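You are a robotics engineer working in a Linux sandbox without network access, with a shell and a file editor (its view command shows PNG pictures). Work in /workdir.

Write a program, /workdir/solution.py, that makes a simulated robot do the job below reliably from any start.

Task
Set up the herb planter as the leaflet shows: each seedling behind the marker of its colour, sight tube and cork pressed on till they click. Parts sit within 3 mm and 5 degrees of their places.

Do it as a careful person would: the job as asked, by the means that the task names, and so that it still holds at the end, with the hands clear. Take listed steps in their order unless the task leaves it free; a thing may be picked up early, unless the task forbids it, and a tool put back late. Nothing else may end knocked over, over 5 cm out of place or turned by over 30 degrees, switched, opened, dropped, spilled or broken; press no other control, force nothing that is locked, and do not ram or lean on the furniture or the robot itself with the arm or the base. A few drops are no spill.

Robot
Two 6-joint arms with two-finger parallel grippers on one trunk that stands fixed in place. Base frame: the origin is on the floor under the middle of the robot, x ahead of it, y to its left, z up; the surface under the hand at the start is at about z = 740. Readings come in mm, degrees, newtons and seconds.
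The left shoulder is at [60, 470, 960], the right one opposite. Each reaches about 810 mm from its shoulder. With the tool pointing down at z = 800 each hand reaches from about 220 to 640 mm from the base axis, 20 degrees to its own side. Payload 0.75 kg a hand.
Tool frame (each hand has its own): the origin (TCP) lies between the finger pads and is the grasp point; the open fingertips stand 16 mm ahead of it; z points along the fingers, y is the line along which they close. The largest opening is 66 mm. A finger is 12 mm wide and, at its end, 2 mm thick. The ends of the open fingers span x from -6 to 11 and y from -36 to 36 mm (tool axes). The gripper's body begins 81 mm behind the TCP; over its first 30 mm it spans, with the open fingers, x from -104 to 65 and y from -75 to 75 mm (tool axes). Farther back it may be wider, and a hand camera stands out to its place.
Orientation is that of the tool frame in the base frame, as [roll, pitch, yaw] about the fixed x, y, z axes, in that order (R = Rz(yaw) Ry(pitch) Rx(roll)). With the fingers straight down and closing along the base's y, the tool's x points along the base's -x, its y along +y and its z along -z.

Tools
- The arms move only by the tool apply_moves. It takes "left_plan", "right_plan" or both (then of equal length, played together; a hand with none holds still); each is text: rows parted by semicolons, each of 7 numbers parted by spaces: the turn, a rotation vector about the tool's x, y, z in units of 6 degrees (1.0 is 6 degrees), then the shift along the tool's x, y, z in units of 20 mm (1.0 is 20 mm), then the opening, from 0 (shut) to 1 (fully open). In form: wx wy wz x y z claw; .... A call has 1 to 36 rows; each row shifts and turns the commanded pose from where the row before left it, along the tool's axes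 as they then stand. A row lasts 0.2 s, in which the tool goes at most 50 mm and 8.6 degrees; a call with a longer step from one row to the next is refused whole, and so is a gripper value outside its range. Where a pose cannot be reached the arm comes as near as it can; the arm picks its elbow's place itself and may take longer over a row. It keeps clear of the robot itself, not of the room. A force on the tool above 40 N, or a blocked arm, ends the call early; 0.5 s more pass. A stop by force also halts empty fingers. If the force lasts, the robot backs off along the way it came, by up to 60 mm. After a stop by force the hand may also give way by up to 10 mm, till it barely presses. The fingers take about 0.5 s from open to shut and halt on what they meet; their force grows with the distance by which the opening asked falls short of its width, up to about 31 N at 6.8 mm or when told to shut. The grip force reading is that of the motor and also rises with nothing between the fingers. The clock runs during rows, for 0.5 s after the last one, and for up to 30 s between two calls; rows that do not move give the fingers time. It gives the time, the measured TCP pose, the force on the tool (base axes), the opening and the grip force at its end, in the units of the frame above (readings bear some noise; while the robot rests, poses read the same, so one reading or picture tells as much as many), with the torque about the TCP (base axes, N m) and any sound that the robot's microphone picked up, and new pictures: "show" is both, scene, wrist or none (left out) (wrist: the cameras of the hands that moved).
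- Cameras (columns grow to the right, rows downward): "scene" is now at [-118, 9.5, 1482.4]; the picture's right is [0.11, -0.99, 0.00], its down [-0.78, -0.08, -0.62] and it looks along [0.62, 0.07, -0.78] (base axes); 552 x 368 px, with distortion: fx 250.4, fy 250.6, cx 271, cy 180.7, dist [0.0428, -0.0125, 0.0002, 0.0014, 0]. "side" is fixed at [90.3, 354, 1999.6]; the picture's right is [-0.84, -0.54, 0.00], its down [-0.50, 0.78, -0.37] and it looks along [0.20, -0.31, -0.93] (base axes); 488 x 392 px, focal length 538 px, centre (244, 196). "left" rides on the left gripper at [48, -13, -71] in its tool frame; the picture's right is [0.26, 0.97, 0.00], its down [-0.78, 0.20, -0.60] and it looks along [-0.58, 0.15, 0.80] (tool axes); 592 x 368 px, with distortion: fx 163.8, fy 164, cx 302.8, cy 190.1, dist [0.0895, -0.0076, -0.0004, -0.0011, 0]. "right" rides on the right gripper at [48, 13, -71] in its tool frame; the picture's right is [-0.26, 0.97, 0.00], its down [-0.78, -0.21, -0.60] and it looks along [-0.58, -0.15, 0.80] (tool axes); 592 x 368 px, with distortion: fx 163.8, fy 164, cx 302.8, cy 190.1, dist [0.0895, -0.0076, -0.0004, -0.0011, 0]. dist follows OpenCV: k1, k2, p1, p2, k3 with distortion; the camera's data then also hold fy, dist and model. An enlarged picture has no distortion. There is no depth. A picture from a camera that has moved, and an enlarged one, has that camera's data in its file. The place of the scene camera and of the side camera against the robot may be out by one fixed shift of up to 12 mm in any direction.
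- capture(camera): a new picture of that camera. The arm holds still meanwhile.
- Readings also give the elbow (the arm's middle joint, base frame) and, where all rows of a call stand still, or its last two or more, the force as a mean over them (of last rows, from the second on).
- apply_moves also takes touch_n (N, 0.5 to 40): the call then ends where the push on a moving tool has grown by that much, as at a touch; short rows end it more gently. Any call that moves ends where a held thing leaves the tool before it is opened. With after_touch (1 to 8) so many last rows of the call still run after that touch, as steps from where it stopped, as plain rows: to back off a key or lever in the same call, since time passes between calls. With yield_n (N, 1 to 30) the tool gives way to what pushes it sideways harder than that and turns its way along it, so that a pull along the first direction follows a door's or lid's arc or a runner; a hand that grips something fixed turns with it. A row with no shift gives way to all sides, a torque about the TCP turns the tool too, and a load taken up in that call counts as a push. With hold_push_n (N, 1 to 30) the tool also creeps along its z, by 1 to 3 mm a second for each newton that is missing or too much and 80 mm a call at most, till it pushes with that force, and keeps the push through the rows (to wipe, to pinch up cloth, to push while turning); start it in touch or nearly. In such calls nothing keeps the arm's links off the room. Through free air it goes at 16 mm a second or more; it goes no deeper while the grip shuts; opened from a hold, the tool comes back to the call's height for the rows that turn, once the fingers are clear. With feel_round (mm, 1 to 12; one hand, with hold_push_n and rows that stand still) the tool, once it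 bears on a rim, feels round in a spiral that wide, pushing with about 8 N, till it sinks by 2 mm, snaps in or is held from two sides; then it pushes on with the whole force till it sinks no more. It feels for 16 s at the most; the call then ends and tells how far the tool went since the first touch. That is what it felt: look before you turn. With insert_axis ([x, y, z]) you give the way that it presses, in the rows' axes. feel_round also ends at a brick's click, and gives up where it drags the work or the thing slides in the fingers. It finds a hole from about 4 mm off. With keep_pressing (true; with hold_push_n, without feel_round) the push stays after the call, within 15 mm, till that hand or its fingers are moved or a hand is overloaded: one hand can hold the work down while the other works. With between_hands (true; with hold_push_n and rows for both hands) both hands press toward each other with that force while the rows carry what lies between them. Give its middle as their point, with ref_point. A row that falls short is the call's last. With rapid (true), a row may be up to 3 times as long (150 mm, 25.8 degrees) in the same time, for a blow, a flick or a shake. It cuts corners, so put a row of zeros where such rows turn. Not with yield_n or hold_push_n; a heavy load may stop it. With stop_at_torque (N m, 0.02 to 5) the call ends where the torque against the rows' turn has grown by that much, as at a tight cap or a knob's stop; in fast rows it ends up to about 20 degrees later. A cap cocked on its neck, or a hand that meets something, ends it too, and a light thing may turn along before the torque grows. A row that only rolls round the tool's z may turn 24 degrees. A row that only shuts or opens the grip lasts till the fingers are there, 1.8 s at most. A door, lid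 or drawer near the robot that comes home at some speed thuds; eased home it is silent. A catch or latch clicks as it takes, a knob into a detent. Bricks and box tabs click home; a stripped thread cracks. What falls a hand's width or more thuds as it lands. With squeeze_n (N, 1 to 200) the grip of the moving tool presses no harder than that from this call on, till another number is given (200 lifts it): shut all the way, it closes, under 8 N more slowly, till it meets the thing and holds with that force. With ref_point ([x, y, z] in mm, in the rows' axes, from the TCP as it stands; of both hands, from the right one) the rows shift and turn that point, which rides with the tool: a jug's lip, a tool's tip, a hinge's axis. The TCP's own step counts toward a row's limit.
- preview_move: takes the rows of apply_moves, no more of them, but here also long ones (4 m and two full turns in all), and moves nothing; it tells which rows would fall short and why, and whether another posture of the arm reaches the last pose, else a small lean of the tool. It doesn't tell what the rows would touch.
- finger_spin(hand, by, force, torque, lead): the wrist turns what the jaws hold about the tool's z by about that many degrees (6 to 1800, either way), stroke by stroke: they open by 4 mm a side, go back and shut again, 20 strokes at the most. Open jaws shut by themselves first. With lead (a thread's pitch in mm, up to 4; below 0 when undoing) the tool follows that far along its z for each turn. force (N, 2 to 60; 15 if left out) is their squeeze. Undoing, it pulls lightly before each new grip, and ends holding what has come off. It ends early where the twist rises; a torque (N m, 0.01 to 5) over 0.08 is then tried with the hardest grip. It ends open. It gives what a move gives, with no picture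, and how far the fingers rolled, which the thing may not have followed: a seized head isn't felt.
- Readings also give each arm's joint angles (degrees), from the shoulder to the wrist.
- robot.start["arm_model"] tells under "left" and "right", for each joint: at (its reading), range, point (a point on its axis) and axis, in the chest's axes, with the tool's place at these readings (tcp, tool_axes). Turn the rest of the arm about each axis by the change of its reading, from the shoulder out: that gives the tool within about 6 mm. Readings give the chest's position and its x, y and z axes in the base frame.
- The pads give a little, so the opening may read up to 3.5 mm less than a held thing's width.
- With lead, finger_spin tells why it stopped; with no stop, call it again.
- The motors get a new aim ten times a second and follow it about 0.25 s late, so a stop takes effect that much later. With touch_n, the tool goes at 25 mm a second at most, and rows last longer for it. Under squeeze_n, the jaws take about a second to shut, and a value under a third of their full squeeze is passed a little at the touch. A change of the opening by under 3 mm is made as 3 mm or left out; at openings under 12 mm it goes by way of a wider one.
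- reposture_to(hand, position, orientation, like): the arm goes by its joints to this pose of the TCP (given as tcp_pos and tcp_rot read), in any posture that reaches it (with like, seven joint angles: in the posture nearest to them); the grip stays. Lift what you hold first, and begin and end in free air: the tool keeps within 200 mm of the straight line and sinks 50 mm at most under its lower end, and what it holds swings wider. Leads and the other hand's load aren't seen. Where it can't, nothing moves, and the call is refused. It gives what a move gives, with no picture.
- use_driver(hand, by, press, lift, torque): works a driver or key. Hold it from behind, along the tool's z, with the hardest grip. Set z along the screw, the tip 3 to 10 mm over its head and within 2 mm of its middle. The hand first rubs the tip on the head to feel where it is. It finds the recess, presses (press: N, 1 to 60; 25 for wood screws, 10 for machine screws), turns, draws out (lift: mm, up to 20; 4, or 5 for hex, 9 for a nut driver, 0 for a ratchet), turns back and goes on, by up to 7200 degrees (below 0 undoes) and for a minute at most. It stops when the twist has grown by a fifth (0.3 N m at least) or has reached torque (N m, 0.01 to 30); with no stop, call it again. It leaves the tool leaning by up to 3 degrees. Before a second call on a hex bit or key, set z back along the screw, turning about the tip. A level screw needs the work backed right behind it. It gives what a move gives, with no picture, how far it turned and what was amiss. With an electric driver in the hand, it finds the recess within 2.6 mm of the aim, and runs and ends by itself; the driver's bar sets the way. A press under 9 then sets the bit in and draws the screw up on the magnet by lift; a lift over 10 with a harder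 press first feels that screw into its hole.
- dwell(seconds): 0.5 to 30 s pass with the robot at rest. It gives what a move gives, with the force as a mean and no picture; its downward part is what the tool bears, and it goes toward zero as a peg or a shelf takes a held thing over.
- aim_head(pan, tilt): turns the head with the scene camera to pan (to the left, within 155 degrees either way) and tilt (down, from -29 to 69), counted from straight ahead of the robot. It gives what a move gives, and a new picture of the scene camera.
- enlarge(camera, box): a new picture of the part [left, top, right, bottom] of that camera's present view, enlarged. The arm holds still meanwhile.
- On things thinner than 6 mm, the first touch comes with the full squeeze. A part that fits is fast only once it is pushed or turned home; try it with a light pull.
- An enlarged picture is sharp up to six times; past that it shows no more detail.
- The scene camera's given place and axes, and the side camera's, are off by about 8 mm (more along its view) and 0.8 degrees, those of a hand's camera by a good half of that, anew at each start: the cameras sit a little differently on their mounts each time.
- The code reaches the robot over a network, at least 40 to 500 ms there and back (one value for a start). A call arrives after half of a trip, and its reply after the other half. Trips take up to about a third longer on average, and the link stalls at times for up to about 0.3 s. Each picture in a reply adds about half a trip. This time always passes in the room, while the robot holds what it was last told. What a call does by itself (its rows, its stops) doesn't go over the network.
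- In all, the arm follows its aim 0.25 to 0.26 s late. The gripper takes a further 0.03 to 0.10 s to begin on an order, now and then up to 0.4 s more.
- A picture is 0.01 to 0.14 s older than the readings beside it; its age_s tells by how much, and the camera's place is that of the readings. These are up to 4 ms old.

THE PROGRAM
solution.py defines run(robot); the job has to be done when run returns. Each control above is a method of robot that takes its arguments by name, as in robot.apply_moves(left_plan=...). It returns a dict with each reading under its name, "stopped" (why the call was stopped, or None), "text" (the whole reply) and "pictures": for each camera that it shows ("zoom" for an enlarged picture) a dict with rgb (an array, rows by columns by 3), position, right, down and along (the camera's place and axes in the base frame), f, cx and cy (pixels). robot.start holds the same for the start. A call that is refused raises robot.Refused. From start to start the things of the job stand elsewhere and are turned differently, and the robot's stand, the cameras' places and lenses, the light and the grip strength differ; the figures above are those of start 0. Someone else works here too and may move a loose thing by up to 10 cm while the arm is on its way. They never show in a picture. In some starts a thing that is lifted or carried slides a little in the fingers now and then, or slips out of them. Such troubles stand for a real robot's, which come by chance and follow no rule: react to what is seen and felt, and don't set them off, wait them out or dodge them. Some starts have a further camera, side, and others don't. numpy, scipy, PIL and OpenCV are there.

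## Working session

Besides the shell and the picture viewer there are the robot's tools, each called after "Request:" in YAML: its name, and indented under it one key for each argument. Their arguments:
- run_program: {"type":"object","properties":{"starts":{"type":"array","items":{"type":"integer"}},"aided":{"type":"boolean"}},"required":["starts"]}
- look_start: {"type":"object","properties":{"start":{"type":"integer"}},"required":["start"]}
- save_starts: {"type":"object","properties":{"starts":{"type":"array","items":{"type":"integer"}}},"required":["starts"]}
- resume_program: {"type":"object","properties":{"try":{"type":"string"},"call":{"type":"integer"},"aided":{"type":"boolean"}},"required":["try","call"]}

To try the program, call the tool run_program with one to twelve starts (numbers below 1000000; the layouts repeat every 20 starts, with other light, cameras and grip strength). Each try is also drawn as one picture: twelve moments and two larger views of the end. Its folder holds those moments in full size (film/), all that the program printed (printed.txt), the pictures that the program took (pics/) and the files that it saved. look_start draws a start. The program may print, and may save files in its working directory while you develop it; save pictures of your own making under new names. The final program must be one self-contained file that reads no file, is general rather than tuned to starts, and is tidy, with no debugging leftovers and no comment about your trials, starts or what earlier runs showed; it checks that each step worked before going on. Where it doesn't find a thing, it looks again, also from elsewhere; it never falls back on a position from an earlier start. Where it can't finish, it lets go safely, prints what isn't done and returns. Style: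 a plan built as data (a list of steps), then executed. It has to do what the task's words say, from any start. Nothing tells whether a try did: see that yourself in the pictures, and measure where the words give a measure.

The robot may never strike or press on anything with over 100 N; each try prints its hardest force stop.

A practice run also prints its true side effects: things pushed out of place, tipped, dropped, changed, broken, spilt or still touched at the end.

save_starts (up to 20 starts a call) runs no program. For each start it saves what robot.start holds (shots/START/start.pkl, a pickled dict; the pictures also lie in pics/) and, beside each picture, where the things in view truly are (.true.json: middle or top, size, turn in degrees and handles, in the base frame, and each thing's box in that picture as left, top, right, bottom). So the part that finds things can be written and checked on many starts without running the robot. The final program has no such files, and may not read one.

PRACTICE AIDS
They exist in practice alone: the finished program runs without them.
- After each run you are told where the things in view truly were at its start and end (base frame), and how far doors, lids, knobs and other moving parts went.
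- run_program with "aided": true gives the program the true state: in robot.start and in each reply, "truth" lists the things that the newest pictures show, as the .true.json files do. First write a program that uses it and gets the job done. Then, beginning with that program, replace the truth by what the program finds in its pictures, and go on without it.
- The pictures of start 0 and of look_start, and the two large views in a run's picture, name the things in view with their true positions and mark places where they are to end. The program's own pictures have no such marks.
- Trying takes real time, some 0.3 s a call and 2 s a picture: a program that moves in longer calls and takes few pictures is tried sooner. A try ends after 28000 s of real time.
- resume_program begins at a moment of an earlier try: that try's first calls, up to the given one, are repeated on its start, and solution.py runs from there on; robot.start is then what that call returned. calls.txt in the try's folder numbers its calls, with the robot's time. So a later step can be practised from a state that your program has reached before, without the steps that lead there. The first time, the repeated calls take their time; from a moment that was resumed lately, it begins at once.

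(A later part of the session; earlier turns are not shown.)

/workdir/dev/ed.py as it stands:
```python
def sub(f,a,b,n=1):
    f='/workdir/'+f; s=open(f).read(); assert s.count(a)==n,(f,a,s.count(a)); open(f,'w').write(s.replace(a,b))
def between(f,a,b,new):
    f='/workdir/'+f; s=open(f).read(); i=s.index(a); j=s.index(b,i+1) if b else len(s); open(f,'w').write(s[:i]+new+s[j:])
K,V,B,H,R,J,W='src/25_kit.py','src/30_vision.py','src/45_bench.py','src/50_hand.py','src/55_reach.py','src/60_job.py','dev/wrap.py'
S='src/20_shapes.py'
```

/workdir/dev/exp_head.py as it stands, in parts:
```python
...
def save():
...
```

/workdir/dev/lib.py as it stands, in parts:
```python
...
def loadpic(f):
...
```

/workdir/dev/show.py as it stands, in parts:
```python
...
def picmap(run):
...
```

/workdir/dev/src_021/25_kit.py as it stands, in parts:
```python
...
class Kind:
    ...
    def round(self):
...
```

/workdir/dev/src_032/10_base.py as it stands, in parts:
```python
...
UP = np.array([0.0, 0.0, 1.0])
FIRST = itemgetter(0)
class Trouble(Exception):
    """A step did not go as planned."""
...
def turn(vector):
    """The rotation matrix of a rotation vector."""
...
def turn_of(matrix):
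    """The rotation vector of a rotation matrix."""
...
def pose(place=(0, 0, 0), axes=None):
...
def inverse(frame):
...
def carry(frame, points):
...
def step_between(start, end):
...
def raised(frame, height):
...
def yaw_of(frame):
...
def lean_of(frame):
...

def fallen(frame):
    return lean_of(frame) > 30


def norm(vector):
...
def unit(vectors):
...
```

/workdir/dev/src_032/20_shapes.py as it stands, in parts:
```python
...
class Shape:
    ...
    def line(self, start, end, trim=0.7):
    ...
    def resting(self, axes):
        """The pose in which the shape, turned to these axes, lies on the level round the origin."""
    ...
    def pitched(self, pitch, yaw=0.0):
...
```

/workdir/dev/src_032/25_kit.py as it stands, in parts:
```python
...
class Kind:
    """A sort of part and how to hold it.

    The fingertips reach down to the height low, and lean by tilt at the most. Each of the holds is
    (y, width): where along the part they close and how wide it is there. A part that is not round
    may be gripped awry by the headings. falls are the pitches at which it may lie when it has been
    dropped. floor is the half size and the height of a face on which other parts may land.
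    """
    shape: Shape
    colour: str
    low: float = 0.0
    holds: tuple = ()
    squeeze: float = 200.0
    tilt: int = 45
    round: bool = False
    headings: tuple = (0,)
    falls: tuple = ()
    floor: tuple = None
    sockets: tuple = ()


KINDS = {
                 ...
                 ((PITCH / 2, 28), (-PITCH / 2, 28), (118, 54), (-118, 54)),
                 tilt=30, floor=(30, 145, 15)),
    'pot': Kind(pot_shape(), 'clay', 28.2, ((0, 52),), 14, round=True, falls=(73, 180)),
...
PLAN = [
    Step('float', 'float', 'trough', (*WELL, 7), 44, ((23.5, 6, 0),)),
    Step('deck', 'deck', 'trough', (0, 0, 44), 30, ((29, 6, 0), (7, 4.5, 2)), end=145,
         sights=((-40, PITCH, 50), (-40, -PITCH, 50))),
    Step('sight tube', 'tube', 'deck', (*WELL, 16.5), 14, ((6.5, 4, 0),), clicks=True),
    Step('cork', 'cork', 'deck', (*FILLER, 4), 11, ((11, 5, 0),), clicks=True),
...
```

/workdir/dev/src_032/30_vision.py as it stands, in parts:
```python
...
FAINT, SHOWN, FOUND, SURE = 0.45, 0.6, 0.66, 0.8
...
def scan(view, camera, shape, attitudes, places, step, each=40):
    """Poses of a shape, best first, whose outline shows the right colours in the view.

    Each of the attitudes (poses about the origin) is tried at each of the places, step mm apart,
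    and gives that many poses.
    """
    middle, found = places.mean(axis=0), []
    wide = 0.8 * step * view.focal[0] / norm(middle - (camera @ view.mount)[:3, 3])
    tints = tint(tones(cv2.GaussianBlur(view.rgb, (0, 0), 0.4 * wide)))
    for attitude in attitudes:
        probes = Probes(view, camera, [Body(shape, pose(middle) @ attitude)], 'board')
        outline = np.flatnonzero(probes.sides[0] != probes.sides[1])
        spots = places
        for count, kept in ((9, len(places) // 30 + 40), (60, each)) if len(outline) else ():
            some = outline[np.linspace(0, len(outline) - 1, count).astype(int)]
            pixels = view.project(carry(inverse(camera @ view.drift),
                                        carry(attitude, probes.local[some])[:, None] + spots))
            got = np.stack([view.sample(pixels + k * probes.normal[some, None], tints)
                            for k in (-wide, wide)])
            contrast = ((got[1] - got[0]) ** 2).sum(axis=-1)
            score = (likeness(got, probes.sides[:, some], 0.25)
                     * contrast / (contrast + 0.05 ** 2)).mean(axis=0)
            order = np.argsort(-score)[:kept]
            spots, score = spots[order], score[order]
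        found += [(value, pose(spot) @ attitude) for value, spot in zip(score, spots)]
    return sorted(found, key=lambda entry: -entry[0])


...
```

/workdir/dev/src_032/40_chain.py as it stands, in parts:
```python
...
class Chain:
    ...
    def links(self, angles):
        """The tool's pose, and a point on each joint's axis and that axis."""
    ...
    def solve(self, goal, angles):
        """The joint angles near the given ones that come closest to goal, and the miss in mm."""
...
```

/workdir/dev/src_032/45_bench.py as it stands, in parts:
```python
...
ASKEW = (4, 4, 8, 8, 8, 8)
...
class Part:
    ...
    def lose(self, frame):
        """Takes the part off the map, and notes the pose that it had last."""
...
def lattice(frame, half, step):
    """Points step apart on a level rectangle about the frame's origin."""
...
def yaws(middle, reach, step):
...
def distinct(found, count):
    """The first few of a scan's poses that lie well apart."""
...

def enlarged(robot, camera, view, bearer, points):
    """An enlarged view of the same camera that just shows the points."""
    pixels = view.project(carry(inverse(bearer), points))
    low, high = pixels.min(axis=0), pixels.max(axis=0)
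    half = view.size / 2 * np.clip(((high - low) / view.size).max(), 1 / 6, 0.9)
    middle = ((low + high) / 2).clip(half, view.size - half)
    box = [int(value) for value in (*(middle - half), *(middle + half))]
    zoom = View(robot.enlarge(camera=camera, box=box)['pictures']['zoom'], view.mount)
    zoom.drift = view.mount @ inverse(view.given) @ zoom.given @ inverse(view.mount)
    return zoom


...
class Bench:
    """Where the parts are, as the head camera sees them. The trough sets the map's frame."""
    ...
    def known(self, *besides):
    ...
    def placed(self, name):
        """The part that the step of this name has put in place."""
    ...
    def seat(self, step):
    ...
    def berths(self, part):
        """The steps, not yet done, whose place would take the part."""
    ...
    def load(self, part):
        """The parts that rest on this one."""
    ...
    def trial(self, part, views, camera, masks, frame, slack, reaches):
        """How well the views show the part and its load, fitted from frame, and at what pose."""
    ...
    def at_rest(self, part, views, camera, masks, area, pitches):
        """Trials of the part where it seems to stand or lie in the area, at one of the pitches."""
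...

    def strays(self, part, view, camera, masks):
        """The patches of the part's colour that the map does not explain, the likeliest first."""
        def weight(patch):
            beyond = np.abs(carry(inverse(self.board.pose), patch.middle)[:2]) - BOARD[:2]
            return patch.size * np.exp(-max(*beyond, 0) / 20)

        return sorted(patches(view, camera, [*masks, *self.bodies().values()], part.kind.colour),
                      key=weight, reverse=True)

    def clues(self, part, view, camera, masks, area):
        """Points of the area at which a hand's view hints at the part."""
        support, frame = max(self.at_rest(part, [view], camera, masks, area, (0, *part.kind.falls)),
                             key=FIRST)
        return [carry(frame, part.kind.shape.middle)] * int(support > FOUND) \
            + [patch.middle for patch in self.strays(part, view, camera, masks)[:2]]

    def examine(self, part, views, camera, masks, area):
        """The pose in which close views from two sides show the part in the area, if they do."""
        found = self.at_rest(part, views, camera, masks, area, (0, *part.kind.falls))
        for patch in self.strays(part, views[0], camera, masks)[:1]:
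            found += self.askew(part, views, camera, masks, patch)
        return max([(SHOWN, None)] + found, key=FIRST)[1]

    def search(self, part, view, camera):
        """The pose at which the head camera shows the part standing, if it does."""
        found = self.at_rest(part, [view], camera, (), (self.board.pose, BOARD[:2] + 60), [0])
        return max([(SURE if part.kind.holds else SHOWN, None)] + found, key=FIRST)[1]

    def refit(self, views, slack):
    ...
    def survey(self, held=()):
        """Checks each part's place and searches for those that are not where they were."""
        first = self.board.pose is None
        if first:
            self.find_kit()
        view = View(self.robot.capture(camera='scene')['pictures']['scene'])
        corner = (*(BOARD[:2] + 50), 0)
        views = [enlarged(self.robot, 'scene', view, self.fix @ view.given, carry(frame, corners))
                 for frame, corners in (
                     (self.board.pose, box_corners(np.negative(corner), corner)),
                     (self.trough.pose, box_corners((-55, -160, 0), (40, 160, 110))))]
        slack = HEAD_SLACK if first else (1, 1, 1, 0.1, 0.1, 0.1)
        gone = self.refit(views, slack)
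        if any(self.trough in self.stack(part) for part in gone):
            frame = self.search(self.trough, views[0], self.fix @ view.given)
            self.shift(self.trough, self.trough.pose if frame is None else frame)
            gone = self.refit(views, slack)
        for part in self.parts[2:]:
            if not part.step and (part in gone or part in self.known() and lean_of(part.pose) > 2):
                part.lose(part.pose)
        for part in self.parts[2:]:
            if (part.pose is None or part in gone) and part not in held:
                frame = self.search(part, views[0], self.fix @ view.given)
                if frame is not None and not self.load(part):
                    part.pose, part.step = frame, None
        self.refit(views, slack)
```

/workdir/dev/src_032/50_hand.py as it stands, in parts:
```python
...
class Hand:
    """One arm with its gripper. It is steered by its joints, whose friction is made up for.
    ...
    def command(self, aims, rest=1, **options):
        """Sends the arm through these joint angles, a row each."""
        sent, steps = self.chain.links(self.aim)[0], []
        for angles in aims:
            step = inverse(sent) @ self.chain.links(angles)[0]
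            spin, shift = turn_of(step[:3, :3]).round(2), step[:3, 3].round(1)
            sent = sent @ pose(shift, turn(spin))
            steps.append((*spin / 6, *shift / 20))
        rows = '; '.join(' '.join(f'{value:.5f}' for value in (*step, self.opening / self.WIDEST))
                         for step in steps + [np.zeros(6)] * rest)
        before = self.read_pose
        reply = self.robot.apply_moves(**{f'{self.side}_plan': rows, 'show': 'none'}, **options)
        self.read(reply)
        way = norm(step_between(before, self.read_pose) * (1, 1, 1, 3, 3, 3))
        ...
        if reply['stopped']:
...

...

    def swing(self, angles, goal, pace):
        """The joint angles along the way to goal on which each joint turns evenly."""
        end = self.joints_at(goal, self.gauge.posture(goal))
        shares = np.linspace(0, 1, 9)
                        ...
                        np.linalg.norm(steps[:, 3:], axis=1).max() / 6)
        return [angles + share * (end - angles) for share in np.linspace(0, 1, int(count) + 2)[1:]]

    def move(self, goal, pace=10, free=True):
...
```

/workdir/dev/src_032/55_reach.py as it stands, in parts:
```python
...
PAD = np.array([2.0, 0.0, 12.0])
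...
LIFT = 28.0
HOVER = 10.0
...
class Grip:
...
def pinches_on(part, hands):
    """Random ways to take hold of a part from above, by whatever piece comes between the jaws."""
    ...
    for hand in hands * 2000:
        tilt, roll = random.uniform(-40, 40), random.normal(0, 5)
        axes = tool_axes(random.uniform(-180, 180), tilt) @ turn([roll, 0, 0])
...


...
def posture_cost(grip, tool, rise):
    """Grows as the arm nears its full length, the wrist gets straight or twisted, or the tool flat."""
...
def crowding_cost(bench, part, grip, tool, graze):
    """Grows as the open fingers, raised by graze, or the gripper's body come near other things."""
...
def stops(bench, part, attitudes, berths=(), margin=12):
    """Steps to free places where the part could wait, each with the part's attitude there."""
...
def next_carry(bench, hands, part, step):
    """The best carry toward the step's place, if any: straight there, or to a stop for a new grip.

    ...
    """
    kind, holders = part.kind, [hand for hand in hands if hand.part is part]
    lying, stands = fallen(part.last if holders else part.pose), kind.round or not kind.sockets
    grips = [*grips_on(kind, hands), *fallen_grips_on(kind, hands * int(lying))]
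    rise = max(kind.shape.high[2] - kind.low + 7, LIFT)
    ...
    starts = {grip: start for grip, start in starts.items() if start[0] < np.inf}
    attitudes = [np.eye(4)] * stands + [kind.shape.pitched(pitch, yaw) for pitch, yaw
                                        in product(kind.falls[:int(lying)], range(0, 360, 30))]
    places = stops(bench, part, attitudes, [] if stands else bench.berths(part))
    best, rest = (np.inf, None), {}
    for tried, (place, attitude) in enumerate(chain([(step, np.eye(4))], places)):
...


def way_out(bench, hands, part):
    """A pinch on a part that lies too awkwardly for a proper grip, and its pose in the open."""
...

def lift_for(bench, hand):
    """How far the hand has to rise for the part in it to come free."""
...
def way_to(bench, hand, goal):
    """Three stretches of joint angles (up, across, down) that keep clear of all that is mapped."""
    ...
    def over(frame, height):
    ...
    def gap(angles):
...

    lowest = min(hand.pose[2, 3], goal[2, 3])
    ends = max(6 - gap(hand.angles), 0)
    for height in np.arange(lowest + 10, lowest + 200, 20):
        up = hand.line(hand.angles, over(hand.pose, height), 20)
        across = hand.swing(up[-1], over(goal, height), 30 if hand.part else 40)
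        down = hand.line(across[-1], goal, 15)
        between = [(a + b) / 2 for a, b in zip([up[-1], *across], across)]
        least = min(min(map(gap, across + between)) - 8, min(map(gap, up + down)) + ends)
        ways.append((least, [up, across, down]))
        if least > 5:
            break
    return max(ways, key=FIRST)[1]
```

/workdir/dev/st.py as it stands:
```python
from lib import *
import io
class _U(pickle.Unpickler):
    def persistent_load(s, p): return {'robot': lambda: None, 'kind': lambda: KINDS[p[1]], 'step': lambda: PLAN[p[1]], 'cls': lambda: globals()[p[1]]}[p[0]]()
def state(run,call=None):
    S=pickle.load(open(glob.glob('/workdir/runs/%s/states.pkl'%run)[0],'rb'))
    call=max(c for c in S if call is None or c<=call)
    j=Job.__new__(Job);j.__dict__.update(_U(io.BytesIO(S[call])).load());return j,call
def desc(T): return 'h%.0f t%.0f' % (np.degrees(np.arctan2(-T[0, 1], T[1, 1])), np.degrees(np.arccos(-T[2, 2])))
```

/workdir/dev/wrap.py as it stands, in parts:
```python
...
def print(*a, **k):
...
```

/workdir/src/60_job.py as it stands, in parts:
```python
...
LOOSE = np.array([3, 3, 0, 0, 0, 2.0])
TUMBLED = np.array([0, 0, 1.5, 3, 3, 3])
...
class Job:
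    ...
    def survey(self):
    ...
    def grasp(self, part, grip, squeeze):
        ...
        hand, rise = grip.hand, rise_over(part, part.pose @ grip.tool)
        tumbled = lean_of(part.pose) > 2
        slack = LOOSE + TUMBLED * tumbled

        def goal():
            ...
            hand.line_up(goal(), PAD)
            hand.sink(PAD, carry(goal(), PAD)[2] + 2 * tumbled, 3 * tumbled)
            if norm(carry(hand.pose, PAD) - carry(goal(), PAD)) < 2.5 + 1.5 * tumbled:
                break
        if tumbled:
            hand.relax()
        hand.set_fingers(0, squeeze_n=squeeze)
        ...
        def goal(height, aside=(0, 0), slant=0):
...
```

```bash
cd /workdir; grep -H "slipped" runs/0{1,2}*/dev.txt runs/0{1,2}*/printed.txt runs/032*/dev.txt 2>/dev/null | sed -E 's/ +/ /g' | cut -c1-160 | head -30; python3 - <<'P'
from PIL import Image
import glob
a=[Image.open(f) for f in ['runs/034_start203/pics/087_zoom.png','runs/034_start203/pics/090_right.png','runs/034_start206/pics/199_zoom.png','runs/034_start206/pics/198_zoom.png'] if glob.glob(f)]
print([i.size for i in a])
W=Image.new('RGB',(1184,736))
for k,i in enumerate(a): W.paste(i,((k%2)*592,(k//2)*368))
W.save('dev/o.png')
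P
ls runs/034_start203/pics | grep "^0[89]" | grep png
```

```text
runs/023_start6/dev.txt:chives marker: the chives marker has slipped out of the right hand
runs/027_start106/dev.txt:basil marker: the basil marker has slipped out of the left hand
runs/027_start108/dev.txt:deck: the deck has slipped out of the left hand
runs/027_start110/dev.txt:deck: the deck has slipped out of the left hand
runs/028_start126/dev.txt:Trouble: the deck has slipped out of the left hand
runs/028_start126/dev.txt:Trouble: the deck has slipped out of the left hand
runs/028_start126/dev.txt:Trouble: the chives marker has slipped out of the right hand
runs/018_start0/printed.txt: raise Trouble(f'the {self.part.name} has slipped out of the {self.side} hand')
runs/018_start0/printed.txt:<run_path>.Trouble: the chives seedling has slipped out of the right hand
[(592, 373)]
080_right.png
081_zoom.png
095_right.png
096_zoom.png
```

View /workdir/dev/o.png

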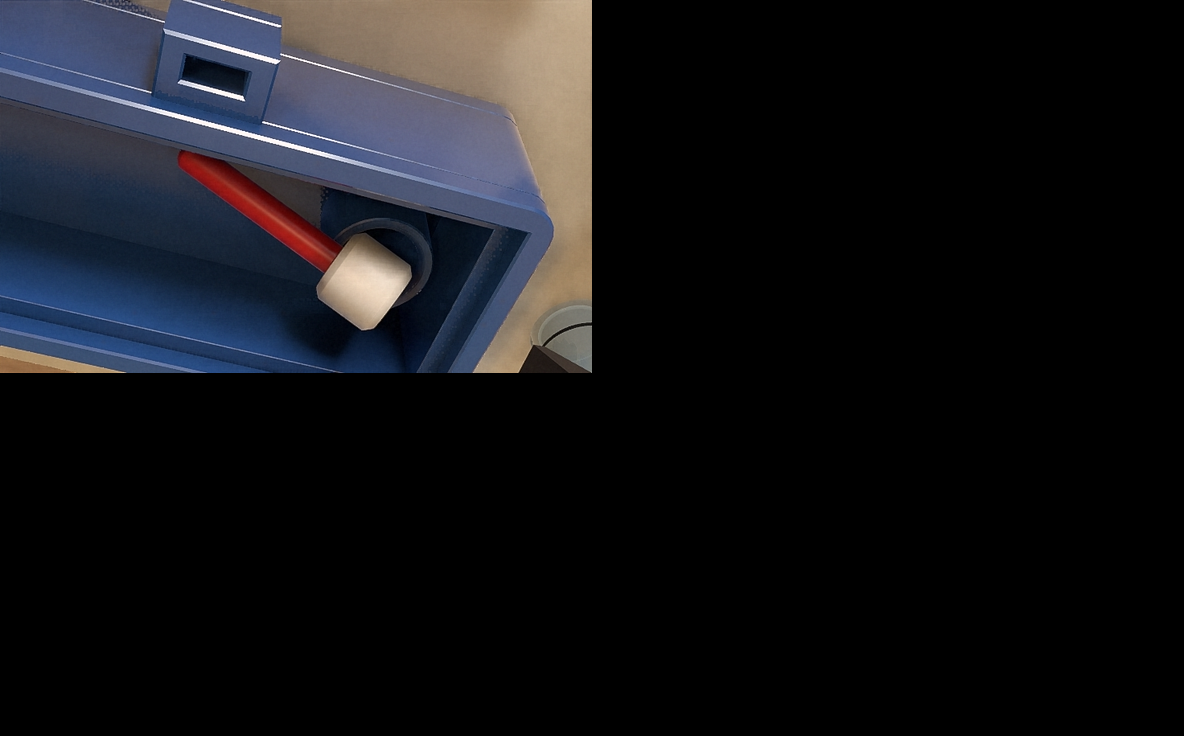

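```bash
cd /workdir; cat dev/show.py; ls runs/034_start203/pics | grep png | sed -n 20,60p | tr '\n' ' '; ls runs/034_start206/pics | grep png | sed -n 100,130p| tr '\n' ' '; grep -n "slipped" -B3 -A12 runs/028_start126/dev.txt | sed -E 's/ +/ /g' | cut -c1-170 | head -50
```

```text
"""show.py RUN CALL... : overlay of logged fits"""
from lib import *
def bodies_of(e):
    out=[]
    for b in e['bodies']:
        if b['name']: out.append(Body(KINDS[b['name']].shape,b['pose'],None,b['rides'],b['used']))
        else: out.append(finger_masks(e['gap']))
    return out
def picmap(run):
    cs=[int(l.split()[0]) for l in open(run+'/calls.txt') if l.split() and l.split()[-1] in('aim_head','capture','enlarge')]
    ps=sorted((p for p in glob.glob(run+'/pics/*.png') if not os.path.basename(p).startswith('000')),key=lambda p:int(os.path.basename(p).split('_')[0]))
    return dict(zip(cs,ps))
def views_of(run,e):
    m=picmap(run)
    V=[View(loadpic(m[c]),e['mount']) for c in e['calls']]
    for v in V[1:]: v.drift=v.mount@inverse(V[0].given)@v.given@inverse(v.mount)
    return V
if __name__=='__main__':
    run=glob.glob('/workdir/runs/'+sys.argv[1])[0]; L=pickle.load(open(run+'/log.pkl','rb')); ims=[]
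    raw='raw' in sys.argv
    for c in sys.argv[2:]:
        if not c.isdigit(): continue
        e=[e for e in L if int(c) in e['calls']][-1]
        v=views_of(run,e)[e['calls'].index(int(c))]
        ims.append(cv2.resize(v.rgb.astype(np.uint8),None,fx=1.3,fy=1.3) if raw else draw(v,e["out"][0],bodies_of(e),1.3))
    h=max(i.shape[0] for i in ims); w=max(i.shape[1] for i in ims)
    ims=[np.pad(i,((0,h-i.shape[0]),(0,w-i.shape[1]),(0,0))) for i in ims]
    if len(ims)%2 and len(ims)>1: ims.append(0*ims[0])
    im=np.vstack([np.hstack(ims[i:i+2]) for i in range(0,len(ims),2)])
    Image.fromarray(im).save('/workdir/dev/o.png')
042_zoom.png 048_left.png 049_zoom.png 051_left.png 052_zoom.png 061_left.png 062_zoom.png 065_left.png 066_zoom.png 071_left.png 072_zoom.png 076_right.png 080_right.png 081_zoom.png 095_right.png 096_zoom.png 105_scene.png 106_zoom.png 107_zoom.png 110_right.png 113_scene.png 114_zoom.png 115_zoom.png 118_right.png 121_scene.png 122_zoom.png 123_zoom.png 126_right.png 129_scene.png 130_zoom.png 131_zoom.png 134_right.png 137_scene.png 138_zoom.png 139_zoom.png 141_right.png 145_scene.png 146_zoom.png 147_zoom.png 149_right.png 153_scene.png 176_left.png 177_zoom.png 179_left.png 180_left.png 181_zoom.png 185_scene.png 186_zoom.png 187_zoom.png 189_left.png 190_left.png 191_zoom.png 193_left.png 194_left.png 195_zoom.png 197_left.png 198_left.png 199_zoom.png 203_scene.png 204_zoom.png 205_zoom.png 207_left.png 210_left.png 211_zoom.png 216_left.png 217_zoom.png 225_scene.png 226_zoom.png 227_zoom.png 228_scene.png 229_zoom.png 230_zoom.png 45-#93 shut 53.8
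46-#95 fit1 left d=[-0.6 0.2 0.2 0. -0.1 -0. ] 0.95 | deck [ 0.4 -0.2 -0.6 0.1 -0.2 0.7] 801/0.96
47- #97 ['stopped in row 8 (left hand): the held thing left the tool; the commanded pose is now the measured one']
48:Trouble: the deck has slipped out of the left hand
49-#103 survey missing [] 
50-#103 FETCH deck [467. 21.9 752. ] lean 0 left h-1 t20 t 180.7
51-#105 fit1 left d=[ 0.2 -0.1 -0.1 0. 0.2 0. ] 0.95 | deck [-0.6 -0.6 0. 0. -0. -0. ] 576/0.94
52-#109 fit1 left d=[ 0. -0. 0.2 -0. -0.2 -0.2] 0.95 | deck [-0.4 0.1 0. 0. -0. -0.2] 977/0.93
53-#114 line_up 5 [ 0. -0.1 0. 0.3 0.4 -0.1] up 7.0
54-#115 sink 1 [ 0.5 -0.6 0.6 0.2 0.2 -0.4] F [-0.6 -0.3 1.1]
55-#116 shut 54.0
56-#118 fit1 left d=[-0.6 0.2 0.1 -0.1 -0. -0.1] 0.93 | deck [-0.4 -0.4 -0.5 -0.3 -0.3 -0.1] 809/0.95
57-#120 PUT deck gap 53.8 h-1 t19
58- #121 ['stopped in row 6 (left hand): the held thing left the tool; the commanded pose is now the measured one']
59:Trouble: the deck has slipped out of the left hand
60-#127 survey missing [] 
61-#127 FETCH deck [466.1 27.7 752. ] lean 0 left h-2 t20 t 223.4
62-#129 fit3 left d=[ 0.5 0. 1.3 -0.2 0.4 0. ] 0.72 | deck [ 9.2 -18.2 -0. -0. 0. -3.4] 484/0.25
63-Trouble: the left camera does not show the deck where it was
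64-#134 survey missing [] 
65-#134 FETCH deck [481.5 1.5 752. ] lean 0 left h-2 t20 t 243.2
66-#136 fit1 left d=[ 0.4 -0.3 -0.1 0.1 0.2 0.2] 0.98 | deck [-0.1 -0.7 0. 0. -0. 0.1] 574/0.95
67-#140 fit1 left d=[ 0.1 0.2 -0.5 0.1 -0.2 -0. ] 0.94 | deck [-0.1 0.4 0. 0. -0. -0.2] 950/0.93
68-#141 line_up 1 [ 0.2 0.1 0. -0. -0.2 -0. ] up 4.6
69-#143 sink 2 [ 0.8 0.4 -0.5 -0. -0.2 -0. ] F [-1.5 1.3 1. ]
70-#144 shut 53.8
71-#146 fit1 left d=[-0.4 -0.5 0.6 -0.1 0. -0. ] 0.96 | deck [-0.1 0.5 -0.3 -0.4 -0.4 -0.2] 793/0.94
--
380-#703 fit1 right d=[ 0. 0.2 0. -0.1 0.2 -0.1] 0.89 | chives marker [-1.4 -0.2 0. -0.2 2.1 -0.3] 274/1.00
381-#705 PUT chives marker gap 34.7 h10 t56
382- #706 ['stopped in row 10 (right hand): the held thing left the tool; the commanded pose is now the measured one']
383:Trouble: the chives marker has slipped out of the right hand
384-#712 survey missing ['chives marker'] float 0.00
385- TILTED chives marker [512.0, -91.0, 754.0] 24.0 90
386-Trouble: no chives marker is in sight
387-#715 survey missing ['chives marker'] float 0.00
388- TILTED chives marker [512.0, -91.0, 754.0] 24.0 90
389-Trouble: no chives marker is in sight
390-#718 survey missing ['chives marker'] float 0.00
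391- TILTED chives marker [512.0, -91.0, 754.0] 24.0 90
392-Trouble: no chives marker is in sight
393-#721 survey missing ['chives marker'] float 0.00
394- TILTED chives marker [512.0, -91.0, 754.0] 24.0 90
395-Trouble: no chives marker is in sight
```

```bash
cd /workdir; python3 - <<'P'
from PIL import Image
import glob
a=[Image.open(f) for f in ['runs/034_start203/pics/107_zoom.png','runs/034_start203/pics/110_right.png','runs/034_start206/pics/227_zoom.png','runs/034_start206/pics/226_zoom.png'] if glob.glob(f)]
print([i.size for i in a])
W=Image.new('RGB',(1184,736))
for k,i in enumerate(a): W.paste(i,((k%2)*592,(k//2)*368))
W.save('dev/o.png')
P
grep -h -A3 "slipped" runs/027_start1{08,10}/dev.txt | sed -E 's/ +/ /g' | cut -c1-170;  grep -h -B4 "slipped" runs/027_start1{06,08,10}/dev.txt runs/023_start6/dev.txt| grep "stopped\|PUT" | cut -c1-120
```

```text
[(552, 372), (592, 368), (552, 372), (552, 372)]
deck: the deck has slipped out of the left hand
#144 survey missing [] float 0.00
deck: no hand can bring the deck to its place
#147 survey missing [] float 0.00
--
deck: the deck has slipped out of the left hand
#146 survey missing [] 
#146 FETCH deck [461.5 43. 752. ] lean 0 left h-0 t25 t 231.4
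#148 fit1 left d=[ 0. -0. -0.1 -0. -0.1 -0.1] 0.94 | deck [-1. 0.1 0. 0. -0. -0.2] 829/0.92
#748 PUT basil marker  gap 33.8 h-14 t43
      #749 ['stopped in row 5 (left hand): the held thing left the tool; the commanded pose is now the measured one']
      #138 ['stopped in row 4 (left hand): the held thing left the tool; the commanded pose is now the measured one']
#139 PUT deck  gap 28.8 h-0 t24
      #140 ['stopped in row 5 (left hand): the held thing left the tool; the commanded pose is now the measured one']
chives marker: stopped in row 7 (right hand): the arm was blocked; the commanded pose is now the measured one
      #764 ['stops so far: 3, the hardest at 40 N', 'stopped in row 7 (right hand): the force on the tool passed its lim
chives marker: stopped in row 7 (right hand): the force on the tool passed its limit at 40 N (the readings are from afte
      #765 ['stops so far: 3, the hardest at 40 N', 'stopped in row 7 (right hand): the held thing left the tool; the co
```

View /workdir/dev/o.png

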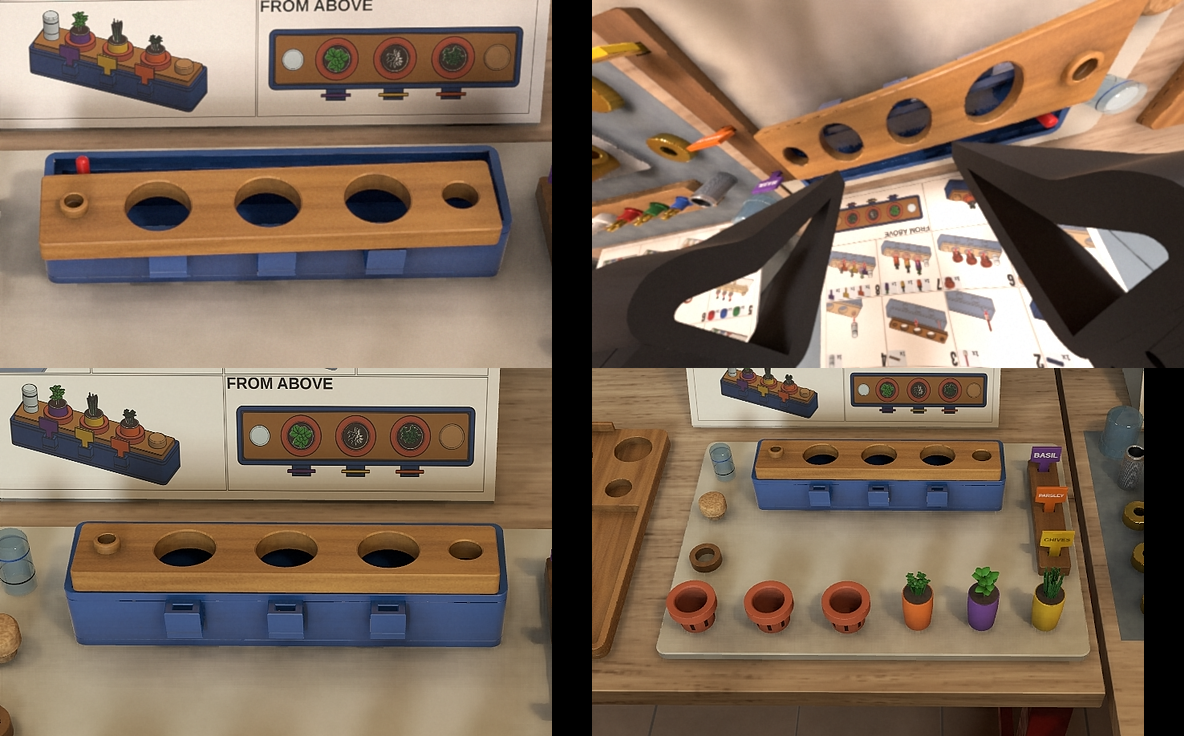

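```bash
cd /workdir; grep -n "farther" -B8 -A3 runs/034_start214/dev.txt | sed -E 's/ +/ /g' | cut -c1-170; cd dev; python3 - <<'P'
from lib import *
Jn=pickle.load(open('/workdir/runs/034_start214/joint.pkl','rb'))
from st import *
j,_=state('034_start214')
for e in Jn:
    h=j.hands[e['side']=='right']
    A=[e['aim0']]+e['aims']
    F=[h.chain.links(a)[0] for a in A]
    S=[step_between(a,b) for a,b in zip(F,F[1:])]
    m=[(round(norm(s[:3])),round(norm(s[3:]),1)) for s in S]
    if any(a>47 or b>8 for a,b in m): print(e['call'],e['by'],m[:8]); print(np.array(A[:5]))
P
cat t67.py
```

```text
150-#283 line_up 2 [-0.2 0.1 0. -0.1 -0.4 0. ] up 5.9
151-#284 sink 1 [ 0.2 0.3 0.8 0.1 -0.6 0.3] F [-0.9 -0.4 2.8]
152-#285 shut 51.1
153-#287 fit2 right d=[ 0.2 -0. 0.2 -0.3 0.2 -0.1] 0.95 | pot [-0.4 -0.3 0.3 0. 0. 0.1] 594/0.74
154-#289 PUT basil pot gap 51.1 h65 t20
155-#290 FORCED DROP at row 4 of 22
156-#290 SLIP pot at [302.6 84.2 884.8] from [303.5 84. 752. ] ['travel', 'arrive', 'put'] F [ 0.5 0.7 -2.7]
157-Trouble: the pot has slipped out of the right hand
158:Trouble: row 3 steps farther than a row can; nothing moved
159-#301 search pot 0.97/0r 0.29/0r 0.28/0r 0.27/0r 
160-#301 survey missing [] float 0.00
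161-#301 FETCH pot [302.2 82.9 752. ] lean 0 right h65 t20 t 549.2
296 ['follow', 'park', 'survey', 'recover', 'succeeds'] [(3, 0.3), (7, 0.3), (52, 4.5), (40, 4.6), (39, 4.6), (39, 4.6), (38, 4.6), (37, 4.6)]
[[68.42 39.89 47.81 -3.69 70.61  1.87]
 [68.45 39.63 47.72 -3.65 70.64  1.86]
 [68.44 40.18 45.29 -3.64 72.78  1.82]
 [65.09 33.93 50.27 -3.57 73.27  2.91]
 [61.82 29.91 55.27 -3.5  73.76  4.  ]]
560 ['follow', 'park', 'survey', 'recover', 'succeeds'] [(2, 0.2), (8, 0.2), (48, 0.8), (35, 1.5), (35, 1.5), (36, 1.5), (37, 1.4), (37, 1.4)]
[[ 39.58  39.33  46.14 -12.59  83.06  38.61]
 [ 39.58  39.52  46.06 -12.65  83.12  38.68]
 [ 39.61  40.07  43.5  -12.63  85.3   38.34]
 [ 37.25  32.07  51.14 -11.75  84.71  36.42]
 [ 35.22  26.01  58.81 -10.87  84.13  34.5 ]]
from show import *
for run in sorted(glob.glob('/workdir/runs/032*')+glob.glob('/workdir/runs/029*')):
    e=pickle.load(open(run+'/log.pkl','rb'))[-1]; out=''
    bs=[Body(KINDS[b['name']].shape,b['pose'],(1,1,0,0,0,4) if 'marker' in b['name'] else None) for b in e['bodies']]
    V=views_of(run,e)
    Fit(e['out'][0],(1,1,1,.1,.1,.1),bs).run(V,(3,2,2))
    Ti=inverse(bs[0].pose)
    for b,q in zip(bs,e['bodies']):
        if 'marker' in q['name']:
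            t=[t for t in e['truth'] if t['name']==q['name']][0]; d=[t for t in e['truth'] if 'deck' in t['name']][0]
            out+=' %s %+.1f (%+.0f)'%(q['name'][:2],yaw_of(Ti@b.pose),t['yaw']-d['yaw'])
    print(run[-12:],out,V[1].focal.round())
```

```bash
cd /workdir; cp -r src dev/src_034; cd dev; python3 - <<'P'
from ed import *
# rows never too long
sub(H,"""            spin, shift = turn_of(step[:3, :3]).round(2), step[:3, 3].round(1)
""","""            spin, shift = turn_of(step[:3, :3]), step[:3, 3]
            share = 1 / max(1, norm(spin) / 8.4, norm(shift) / 49)
            spin, shift = (share * spin).round(2), (share * shift).round(1)
""")
# scan robust
sub(V,"""        spots = places
        for count, kept in ((9, len(places) // 30 + 40), (60, each)) if len(outline) else ():
""","""        spots, score = places[:1], [0.0]
        for count, kept in ((9, len(places) // 30 + 40), (60, each)) if len(outline) else ():
""")
sub(V,"""        spots, score = places[:1], [0.0]
        for count, kept in ((9, len(places) // 30 + 40), (60, each)) if len(outline) else ():
""","""        spots, score = places, [0.0]
        for count, kept in ((9, len(places) // 30 + 40), (60, each)) if len(outline) else ():
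""")
sub(V,"""    middle, found = places.mean(axis=0), []
""","""    if not len(places):
        return []
    middle, found = places.mean(axis=0), []
""")
sub(B,"""        support, frame = max(self.at_rest(part, [view], camera, masks, area, (0, *part.kind.falls)),
                             key=FIRST)
        return [carry(frame, part.kind.shape.middle)] * int(support > FOUND) \\
            + [patch.middle for patch in self.strays(part, view, camera, masks)[:2]]
""","""        frame = likeliest(self.at_rest(part, [view], camera, masks, area, (0, *part.kind.falls)),
                          FOUND)
        spots = [patch.middle for patch in self.strays(part, view, camera, masks)[:2]]
        return spots if frame is None else [carry(frame, part.kind.shape.middle), *spots]
""")
sub(B,"return max([(SHOWN, None)] + found, key=FIRST)[1]","return likeliest(found, SHOWN)")
sub(B,"""        return max([(SURE if part.kind.holds else SHOWN, None)] + found, key=FIRST)[1]
""","""        if part.kind.props:
            found += self.propped(part, view, camera)
        return likeliest(found, SURE if part.kind.holds else SHOWN)
""")
sub(B,"""def enlarged(robot""",'''def likeliest(trials, needed):
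    """The pose of the best trial, if it has the support needed."""
    return max([(needed, None), *trials], key=FIRST)[1]


def enlarged(robot''')
sub(B,"""    def strays(self""",'''    def propped(self, part, view, camera):
        """Trials of a long part where it lies on the trough's rim or leans on its front."""
        shape, trough, found = part.kind.shape, self.trough.pose, []
        for middle, pitches, bonus in part.kind.props:
            attitudes = [shape.pitched(pitch, yaw_of(trough) + yaw)
                         for pitch, yaw in product(pitches, np.arange(-20, 21, 2.5))]
            places = lattice(trough @ pose(middle), (45, 60), 5)
            for frame in distinct(scan(view, camera, shape, attitudes, places, 5), 3):
                support, frame = self.trial(part, [view], camera, (), frame, ASKEW, (12, 7, 4, 2))
                found.append((support + bonus, frame))
        return found

    def strays(self''')
sub(K,"""    sockets: tuple = ()
""","""    sockets: tuple = ()
    props: tuple = ()
""")
sub(K,"""                 tilt=30, floor=(30, 145, 15)),""","""                 tilt=30, floor=(30, 145, 15),
                 props=(((-10, 0, 52), (-8, 0, 8), 0.1), ((-75, 0, 0), range(-90, -19, 14), -0.05))),""")
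sub('src/10_base.py',"""def fallen(frame):""","""def tumbled(frame):
    return lean_of(frame) > 0.1


def fallen(frame):""")
sub(B,"part in self.known() and lean_of(part.pose) > 2","part in self.known() and tumbled(part.pose)")
sub(J,"""        tumbled = lean_of(part.pose) > 2
        slack = LOOSE + TUMBLED * tumbled
""","""        askew = tumbled(part.pose)
        slack = LOOSE + TUMBLED * askew
""")
sub(J,"+ 2 * tumbled, 3 * tumbled)","+ 2 * askew, 3 * askew)")
sub(J,"2.5 + 1.5 * tumbled","2.5 + 1.5 * askew")
sub(J,"        if tumbled:\n","        if askew:\n")
# pinches, way out
sub(R,"tilt, roll = random.uniform(-40, 40), random.normal(0, 5)","tilt, roll = random.uniform(-40, 40), random.normal(0, random.choice((5, 18)))")
between(R,"def way_out(","def lift_for(",'''def righted(kind, axes):
    """These axes of a part, turned toward the nearest way in which it rests: fully, then less."""
    rests = [kind.shape.pitched(pitch) @ spin for pitch, spin
             in product((0,) * kind.stands + kind.falls, yaws(0, 180, 10 if kind.round else 180))]
    top = max((axes @ rest[2, :3] for rest in rests), key=lambda top: top[2])
    way = unit(np.cross(top, UP)) * np.degrees(np.arccos(min(top[2], 1)))
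    return [turn(share * way) @ axes for share in (1, 0.7, 0.4, 0)]


def way_out(bench, hands, part):
    """A pinch on a part that lies too awkwardly for a proper grip, and its pose in the open."""
    def cost(grip, frame):
        posture = grip.cost + posture_cost(grip, frame @ grip.tool, LIFT)
        return posture if posture > 9 else \\
            posture + crowding_cost(bench, part, grip, frame @ grip.tool, 1)

    ranked = sorted(((cost(grip, part.pose), grip) for grip in pinches_on(part, hands)), key=FIRST)
    for axes in righted(part.kind, (inverse(bench.board.pose) @ part.pose)[:3, :3]):
        attitudes = [raised(part.kind.shape.resting(turn(yaw * UP) @ axes), 3)
                     for yaw in (0, 45, -45, 90, -90)]
        frames = [bench.seat(step) @ attitude
                  for step, attitude in stops(bench, part, attitudes, margin=24)]
        for (start, grip), frame in product(ranked[:12], frames):
            if start + cost(grip, frame) < 9:
                return grip, frame
    raise Trouble(f'no hand can get at the {part.name}')


''')
sub(K,"""    props: tuple = ()
""","""    props: tuple = ()

    @property
    def stands(self):
        return self.round or not self.sockets
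""")
sub(R,"""    lying, stands = fallen(part.last if holders else part.pose), kind.round or not kind.sockets
""","""    lying = fallen(part.last if holders else part.pose)
""")
sub(R,"""    attitudes = [np.eye(4)] * stands + [kind.shape.pitched(pitch, yaw) for pitch, yaw
                                        in product(kind.falls[:int(lying)], range(0, 360, 30))]
    places = stops(bench, part, attitudes, [] if stands else bench.berths(part))
""","""    attitudes = [np.eye(4)] * kind.stands + [kind.shape.pitched(pitch, yaw) for pitch, yaw in
                                             product(kind.falls[:int(lying)], range(0, 360, 30))]
    places = stops(bench, part, attitudes, [] if kind.stands else bench.berths(part))
""")
# bowed carries
between(R,"    lowest = min(hand.pose[2, 3]",None,'''    lowest = min(hand.pose[2, 3], goal[2, 3])
    ends = max(6 - gap(hand.angles), 0)
    bows = (0, 0.3 * norm((goal - hand.pose)[:2, 3])) if hand.part else (0,)
    for height, bow in product(np.arange(lowest + 10, lowest + 200, 20), bows):
        up = hand.line(hand.angles, over(hand.pose, height), 20)
        across = hand.swing(up[-1], over(goal, height), 30 if hand.part else 35, bow)
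        down = hand.line(across[-1], goal, 15)
        between = [(a + b) / 2 for a, b in zip([up[-1], *across], across)]
        least = min(min(map(gap, across + between)) - 8, min(map(gap, up + down)) + ends)
        ways.append((least, [up, across, down]))
        if least > 5:
            break
    return max(ways, key=FIRST)[1]
''')
sub(H,'''    def swing(self, angles, goal, pace):
        """The joint angles along the way to goal on which each joint turns evenly."""
''','''    def swing(self, angles, goal, pace, bow):
        """The joint angles on a way to goal: each turns evenly, but for a bow toward the robot."""
''')
sub(H,'''        return [angles + share * (end - angles) for share in np.linspace(0, 1, int(count) + 2)[1:]]
''','''        path = []
        for share in np.linspace(0, 1, int(count) + 2)[1:]:
            even, aside = angles + share * (end - angles), pose((-bow * np.sin(np.pi * share), 0, 0))
            path.append(self.gauge.solve(aside @ self.gauge.pose(even), even)[0])
        return path
''')
P
./build.sh; cat t30.py
```

```text
2354 lines
from t16 import *
for shift in sorted(set(SHIFT.values())):
    b,H=world(shift);print('shift',shift)
    for h in H: h.angles=h.swing(h.angles,h.home,40)[-1]
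    for step in PLAN:
        for k in range(3):
            t=time.time()
            p=max([p for p in b.parts if p.name==step.kind and p.step is None],key=lambda p:p.pose[1,3])
            grip,spin,place,last=next_carry(b,H,p,step);h=grip.hand
            A,B=p.pose@spin@grip.tool,b.seat(place)@last@grip.tool
            print('  ',step.name,'->',place.name,np.array(place.at) if place is not step else '',h.side,desc(A),desc(B),'%.0f %.0f'%(norm(h.gauge.arm(A)),norm(h.gauge.arm(B))),h.gauge.posture(A).round(),h.gauge.posture(B).round(),'%.1fs'%(time.time()-t))
            p.pose=b.seat(place)
            if place is step: p.step=step;break
        if step.clicks:
            T=stances(b,p,p.pose,touches_on(p.kind,H),HOVER);g=min(T,key=lambda g:g.cost+T[g][0]);A=p.pose@T[g][1]@g.tool
            print('     press',g.hand.side,desc(A),'%.1f'%T[g][0],'%.0f'%norm(g.hand.gauge.arm(A)))
```

```bash
cd /workdir/dev; cat > t70.py <<'P'
from st import *
from show import picmap
import time
class Fake:
    def __init__(s,files): s.f=list(files)
    def capture(s,camera): return {'pictures':{camera:loadpic(s.f.pop(0))}}
    def enlarge(s,camera,box): return {'pictures':{'zoom':loadpic(s.f.pop(0))}}
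for run,call,st in [a.split(':') for a in sys.argv[1:]]:
    j,c=state(run,int(st)); m=picmap(glob.glob('/workdir/runs/'+run)[0]); call=int(call)
    b=j.bench; b.robot=Fake([m[call-2],m[call-1],m[call]])
    for h in j.hands:
        if h.part: h.part.lose(h.pose@h.hold); h.part=None
    tr=Bench.trial; L=[]
    def t2(s,part,*a):
        r=tr(s,part,*a); L.append((part.name,round(r[0],2),r[1][:3,3].round(1).tolist(),round(lean_of(r[1]),1))); return r
    Bench.trial=t2; t=time.time(); b.survey([]); Bench.trial=tr
    print(run,c,time.time()-t)
    for l in L:
        if l[0]=='deck': print('   ',l)
    d=[p for p in b.parts if p.name=='deck'][0]
    print(b.trough.pose[:3,3], None if d.pose is None else step_between(b.trough.pose,d.pose))
    if d.pose is not None:
        r=next_carry(b,j.hands,d,PLAN[1]); print(r and (r[0].hand.side,desc(d.pose@r[0].tool),carry(r[0].tool,PAD),r[2].name))
P
python3 t70.py 034_start203:87:81 034_start206:199:193 034_start210:79:73; grep "bamboo deck" ../runs/034_start203/printed.txt | head -3
```

```text
034_start203 80 13.746161937713623
    ('deck', np.float64(0.17), [508.3, -56.4, 756.0], np.float64(0.0))
    ('deck', np.float64(0.2), [511.3, -66.9, 756.0], np.float64(0.0))
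    ('deck', np.float64(0.18), [511.0, -138.0, 756.0], np.float64(0.0))
    ('deck', np.float64(0.08), [513.7, -117.4, 756.0], np.float64(0.0))
    ('deck', np.float64(0.1), [495.9, -62.7, 796.0], np.float64(0.0))
    ('deck', np.float64(0.97), [466.8, -57.9, 804.6], np.float64(0.8))
    ('deck', np.float64(0.98), [466.7, -57.9, 804.7], np.float64(0.9))
    ('deck', np.float64(0.98), [466.8, -57.9, 804.6], np.float64(0.8))
    ('deck', np.float64(0.12), [478.2, -70.0, 776.7], np.float64(69.9))
    ('deck', np.float64(0.18), [464.1, -56.2, 794.6], np.float64(83.7))
    ('deck', np.float64(0.13), [465.6, -71.9, 781.8], np.float64(22.5))
[493.92 -63.51 752.  ] [-26.99   5.66  52.62   0.01   0.8    1.48]
('right', 'h2 t14', array([  0.  , -35.  ,  13.39]), 'deck')
034_start206 192 10.006332159042358
    ('deck', np.float64(0.96), [674.0, 50.1, 752.0], np.float64(0.0))
    ('deck', np.float64(0.91), [674.5, 64.8, 752.0], np.float64(0.0))
    ('deck', np.float64(0.55), [674.4, 105.6, 752.0], np.float64(0.0))
    ('deck', np.float64(0.89), [674.1, 73.7, 752.0], np.float64(0.0))
    ('deck', np.float64(0.74), [620.5, 55.7, 796.0], np.float64(0.0))
    ('deck', np.float64(1.0), [617.7, 55.4, 800.6], np.float64(8.5))
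    ('deck', np.float64(1.0), [617.7, 55.4, 800.7], np.float64(8.5))
    ('deck', np.float64(0.63), [626.1, 59.4, 793.1], np.float64(11.7))
    ('deck', np.float64(0.22), [593.0, 55.6, 776.8], np.float64(55.6))
    ('deck', np.float64(0.13), [601.7, 5.6, 766.2], np.float64(38.0))
    ('deck', np.float64(0.24), [593.8, 113.8, 778.4], np.float64(61.2))
[625.04  55.5  752.  ] [-7.33 -0.18 48.67  0.16  8.51 -0.04]
('left', 'h-0 t21', array([  0.  , 118.  ,  15.16]), 'deck')
034_start210 72 9.720453262329102
    ('deck', np.float64(0.99), [441.3, 41.2, 752.0], np.float64(0.0))
    ('deck', np.float64(0.59), [441.7, 111.2, 752.0], np.float64(0.0))
    ('deck', np.float64(0.63), [441.1, -28.8, 752.0], np.float64(0.0))
    ('deck', np.float64(0.49), [441.3, 51.6, 752.0], np.float64(0.0))
    ('deck', np.float64(0.14), [563.3, 40.5, 796.0], np.float64(0.0))
    ('deck', np.float64(0.24), [593.4, -2.0, 811.5], np.float64(4.9))
    ('deck', np.float64(0.31), [602.9, 82.9, 797.7], np.float64(9.2))
    ('deck', np.float64(0.22), [592.5, 44.7, 806.5], np.float64(4.4))
    ('deck', np.float64(0.98), [439.5, 41.1, 754.2], np.float64(0.2))
    ('deck', np.float64(0.59), [443.2, 110.9, 749.7], np.float64(2.2))
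    ('deck', np.float64(0.98), [439.7, 41.1, 754.0], np.float64(0.2))
[557.85  40.92 752.  ] [-116.47    0.22    0.     -0.      0.     -0.6 ]
('left', 'h-0 t25', array([ 0.  , 35.  , 14.63]), 'deck')
```

```bash
cd /workdir/dev; python3 - <<'P'
from ed import *
sub(K,"range(-90, -19, 14), -0.05))),","range(-90, -19, 14), -0.1))),")
P
sed -i 's/h.home,40)/h.home,40,0)/' t30.py t53.py 2>/dev/null; cat > t71.py <<'P'
from st import *
import time
for run in sys.argv[1:]:
    S=pickle.load(open(glob.glob('/workdir/runs/%s/states.pkl'%run)[0],'rb'))
    print(run)
    for c in S:
        j,_=state(run,c); b=j.bench
        h=[h for h in j.hands if h.part]
        if not h: continue
        h=h[0]; step=[s for s in PLAN if s.kind==h.part.name and not b.placed(s.name)][0]
        grip,spin,place,last=next_carry(b,j.hands,h.part,step)
        goal=raised(b.seat(place),place.clear+HOVER)@last@inverse(h.hold)
        sw=Hand.swing; res=[]
        for flag in (0,1):
            Hand.swing=lambda s,a,g,p,bow: sw(s,a,g,p,bow*flag)
            t=time.time(); w=way_to(b,h,goal); P=np.array([(h.gauge.pose(a)@h.hold)[:3,3] for a in sum(w,[])])
            res.append('%3.0f x%3.0f (%.1fs)'%(P[:,2].max()-752,P[len(w[0])+len(w[1])//2,0],time.time()-t))
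        Hand.swing=sw
        print('  ',c,h.part.name,place.name,h.side,*res)
P
python3 t71.py 032_start180 032_start186
```

```text
032_start180
   40 float float left  61 x485 (0.1s)  61 x485 (0.1s)
   72 deck deck left  97 x485 (0.4s)  97 x485 (0.4s)
   130 tube sight tube left  99 x538 (0.3s)  99 x538 (0.3s)
   176 cork stop left  87 x459 (0.6s)  46 x389 (0.4s)
   203 cork cork right  91 x483 (0.7s)  91 x483 (0.6s)
   252 pot basil pot left 112 x446 (0.6s) 112 x446 (0.6s)
   288 pot chives pot right  97 x457 (0.5s)  77 x392 (0.4s)
   323 pot parsley pot right  85 x459 (0.3s)  85 x459 (0.3s)
   363 parsley seedling parsley seedling right 107 x457 (0.6s) 107 x457 (0.5s)
   407 basil seedling basil seedling left  94 x460 (0.7s)  94 x460 (0.7s)
   449 chives seedling stop left  32 x394 (0.1s)  32 x394 (0.1s)
   475 chives seedling chives seedling right  99 x506 (0.4s)  99 x506 (0.5s)
   515 basil marker basil marker right 155 x561 (1.0s)  96 x482 (0.6s)
   553 chives marker chives marker right  95 x479 (0.4s)  95 x479 (0.4s)
   587 parsley marker parsley marker right  84 x493 (0.4s)  84 x493 (0.3s)
032_start186
   40 float float left  61 x572 (0.1s)  61 x572 (0.1s)
   77 deck deck left  95 x571 (0.4s)  95 x571 (0.4s)
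   149 tube sight tube left 100 x621 (0.3s) 100 x621 (0.3s)
   205 cork stop left  85 x537 (0.5s)  45 x467 (0.3s)
   237 cork cork right  78 x566 (0.3s)  78 x566 (0.3s)
   289 pot basil pot left 133 x542 (0.8s) 112 x472 (0.7s)
   324 pot chives pot left 101 x527 (0.7s)  81 x458 (0.6s)
   361 pot parsley pot right  98 x517 (0.5s)  98 x517 (0.5s)
   395 parsley seedling parsley seedling right  97 x511 (0.5s)  97 x511 (0.6s)
   430 basil seedling basil seedling left  95 x537 (0.6s)  95 x537 (0.6s)
   467 chives seedling chives seedling left  90 x537 (0.6s)  90 x537 (0.7s)
   507 basil marker stop right  92 x594 (0.4s)  72 x556 (0.4s)
   549 basil marker basil marker left 108 x580 (0.3s)  68 x543 (0.1s)
   587 chives marker chives marker right 117 x575 (0.7s)  97 x511 (0.5s)
   671 parsley marker parsley marker right  85 x578 (0.2s)  85 x578 (0.3s)
```

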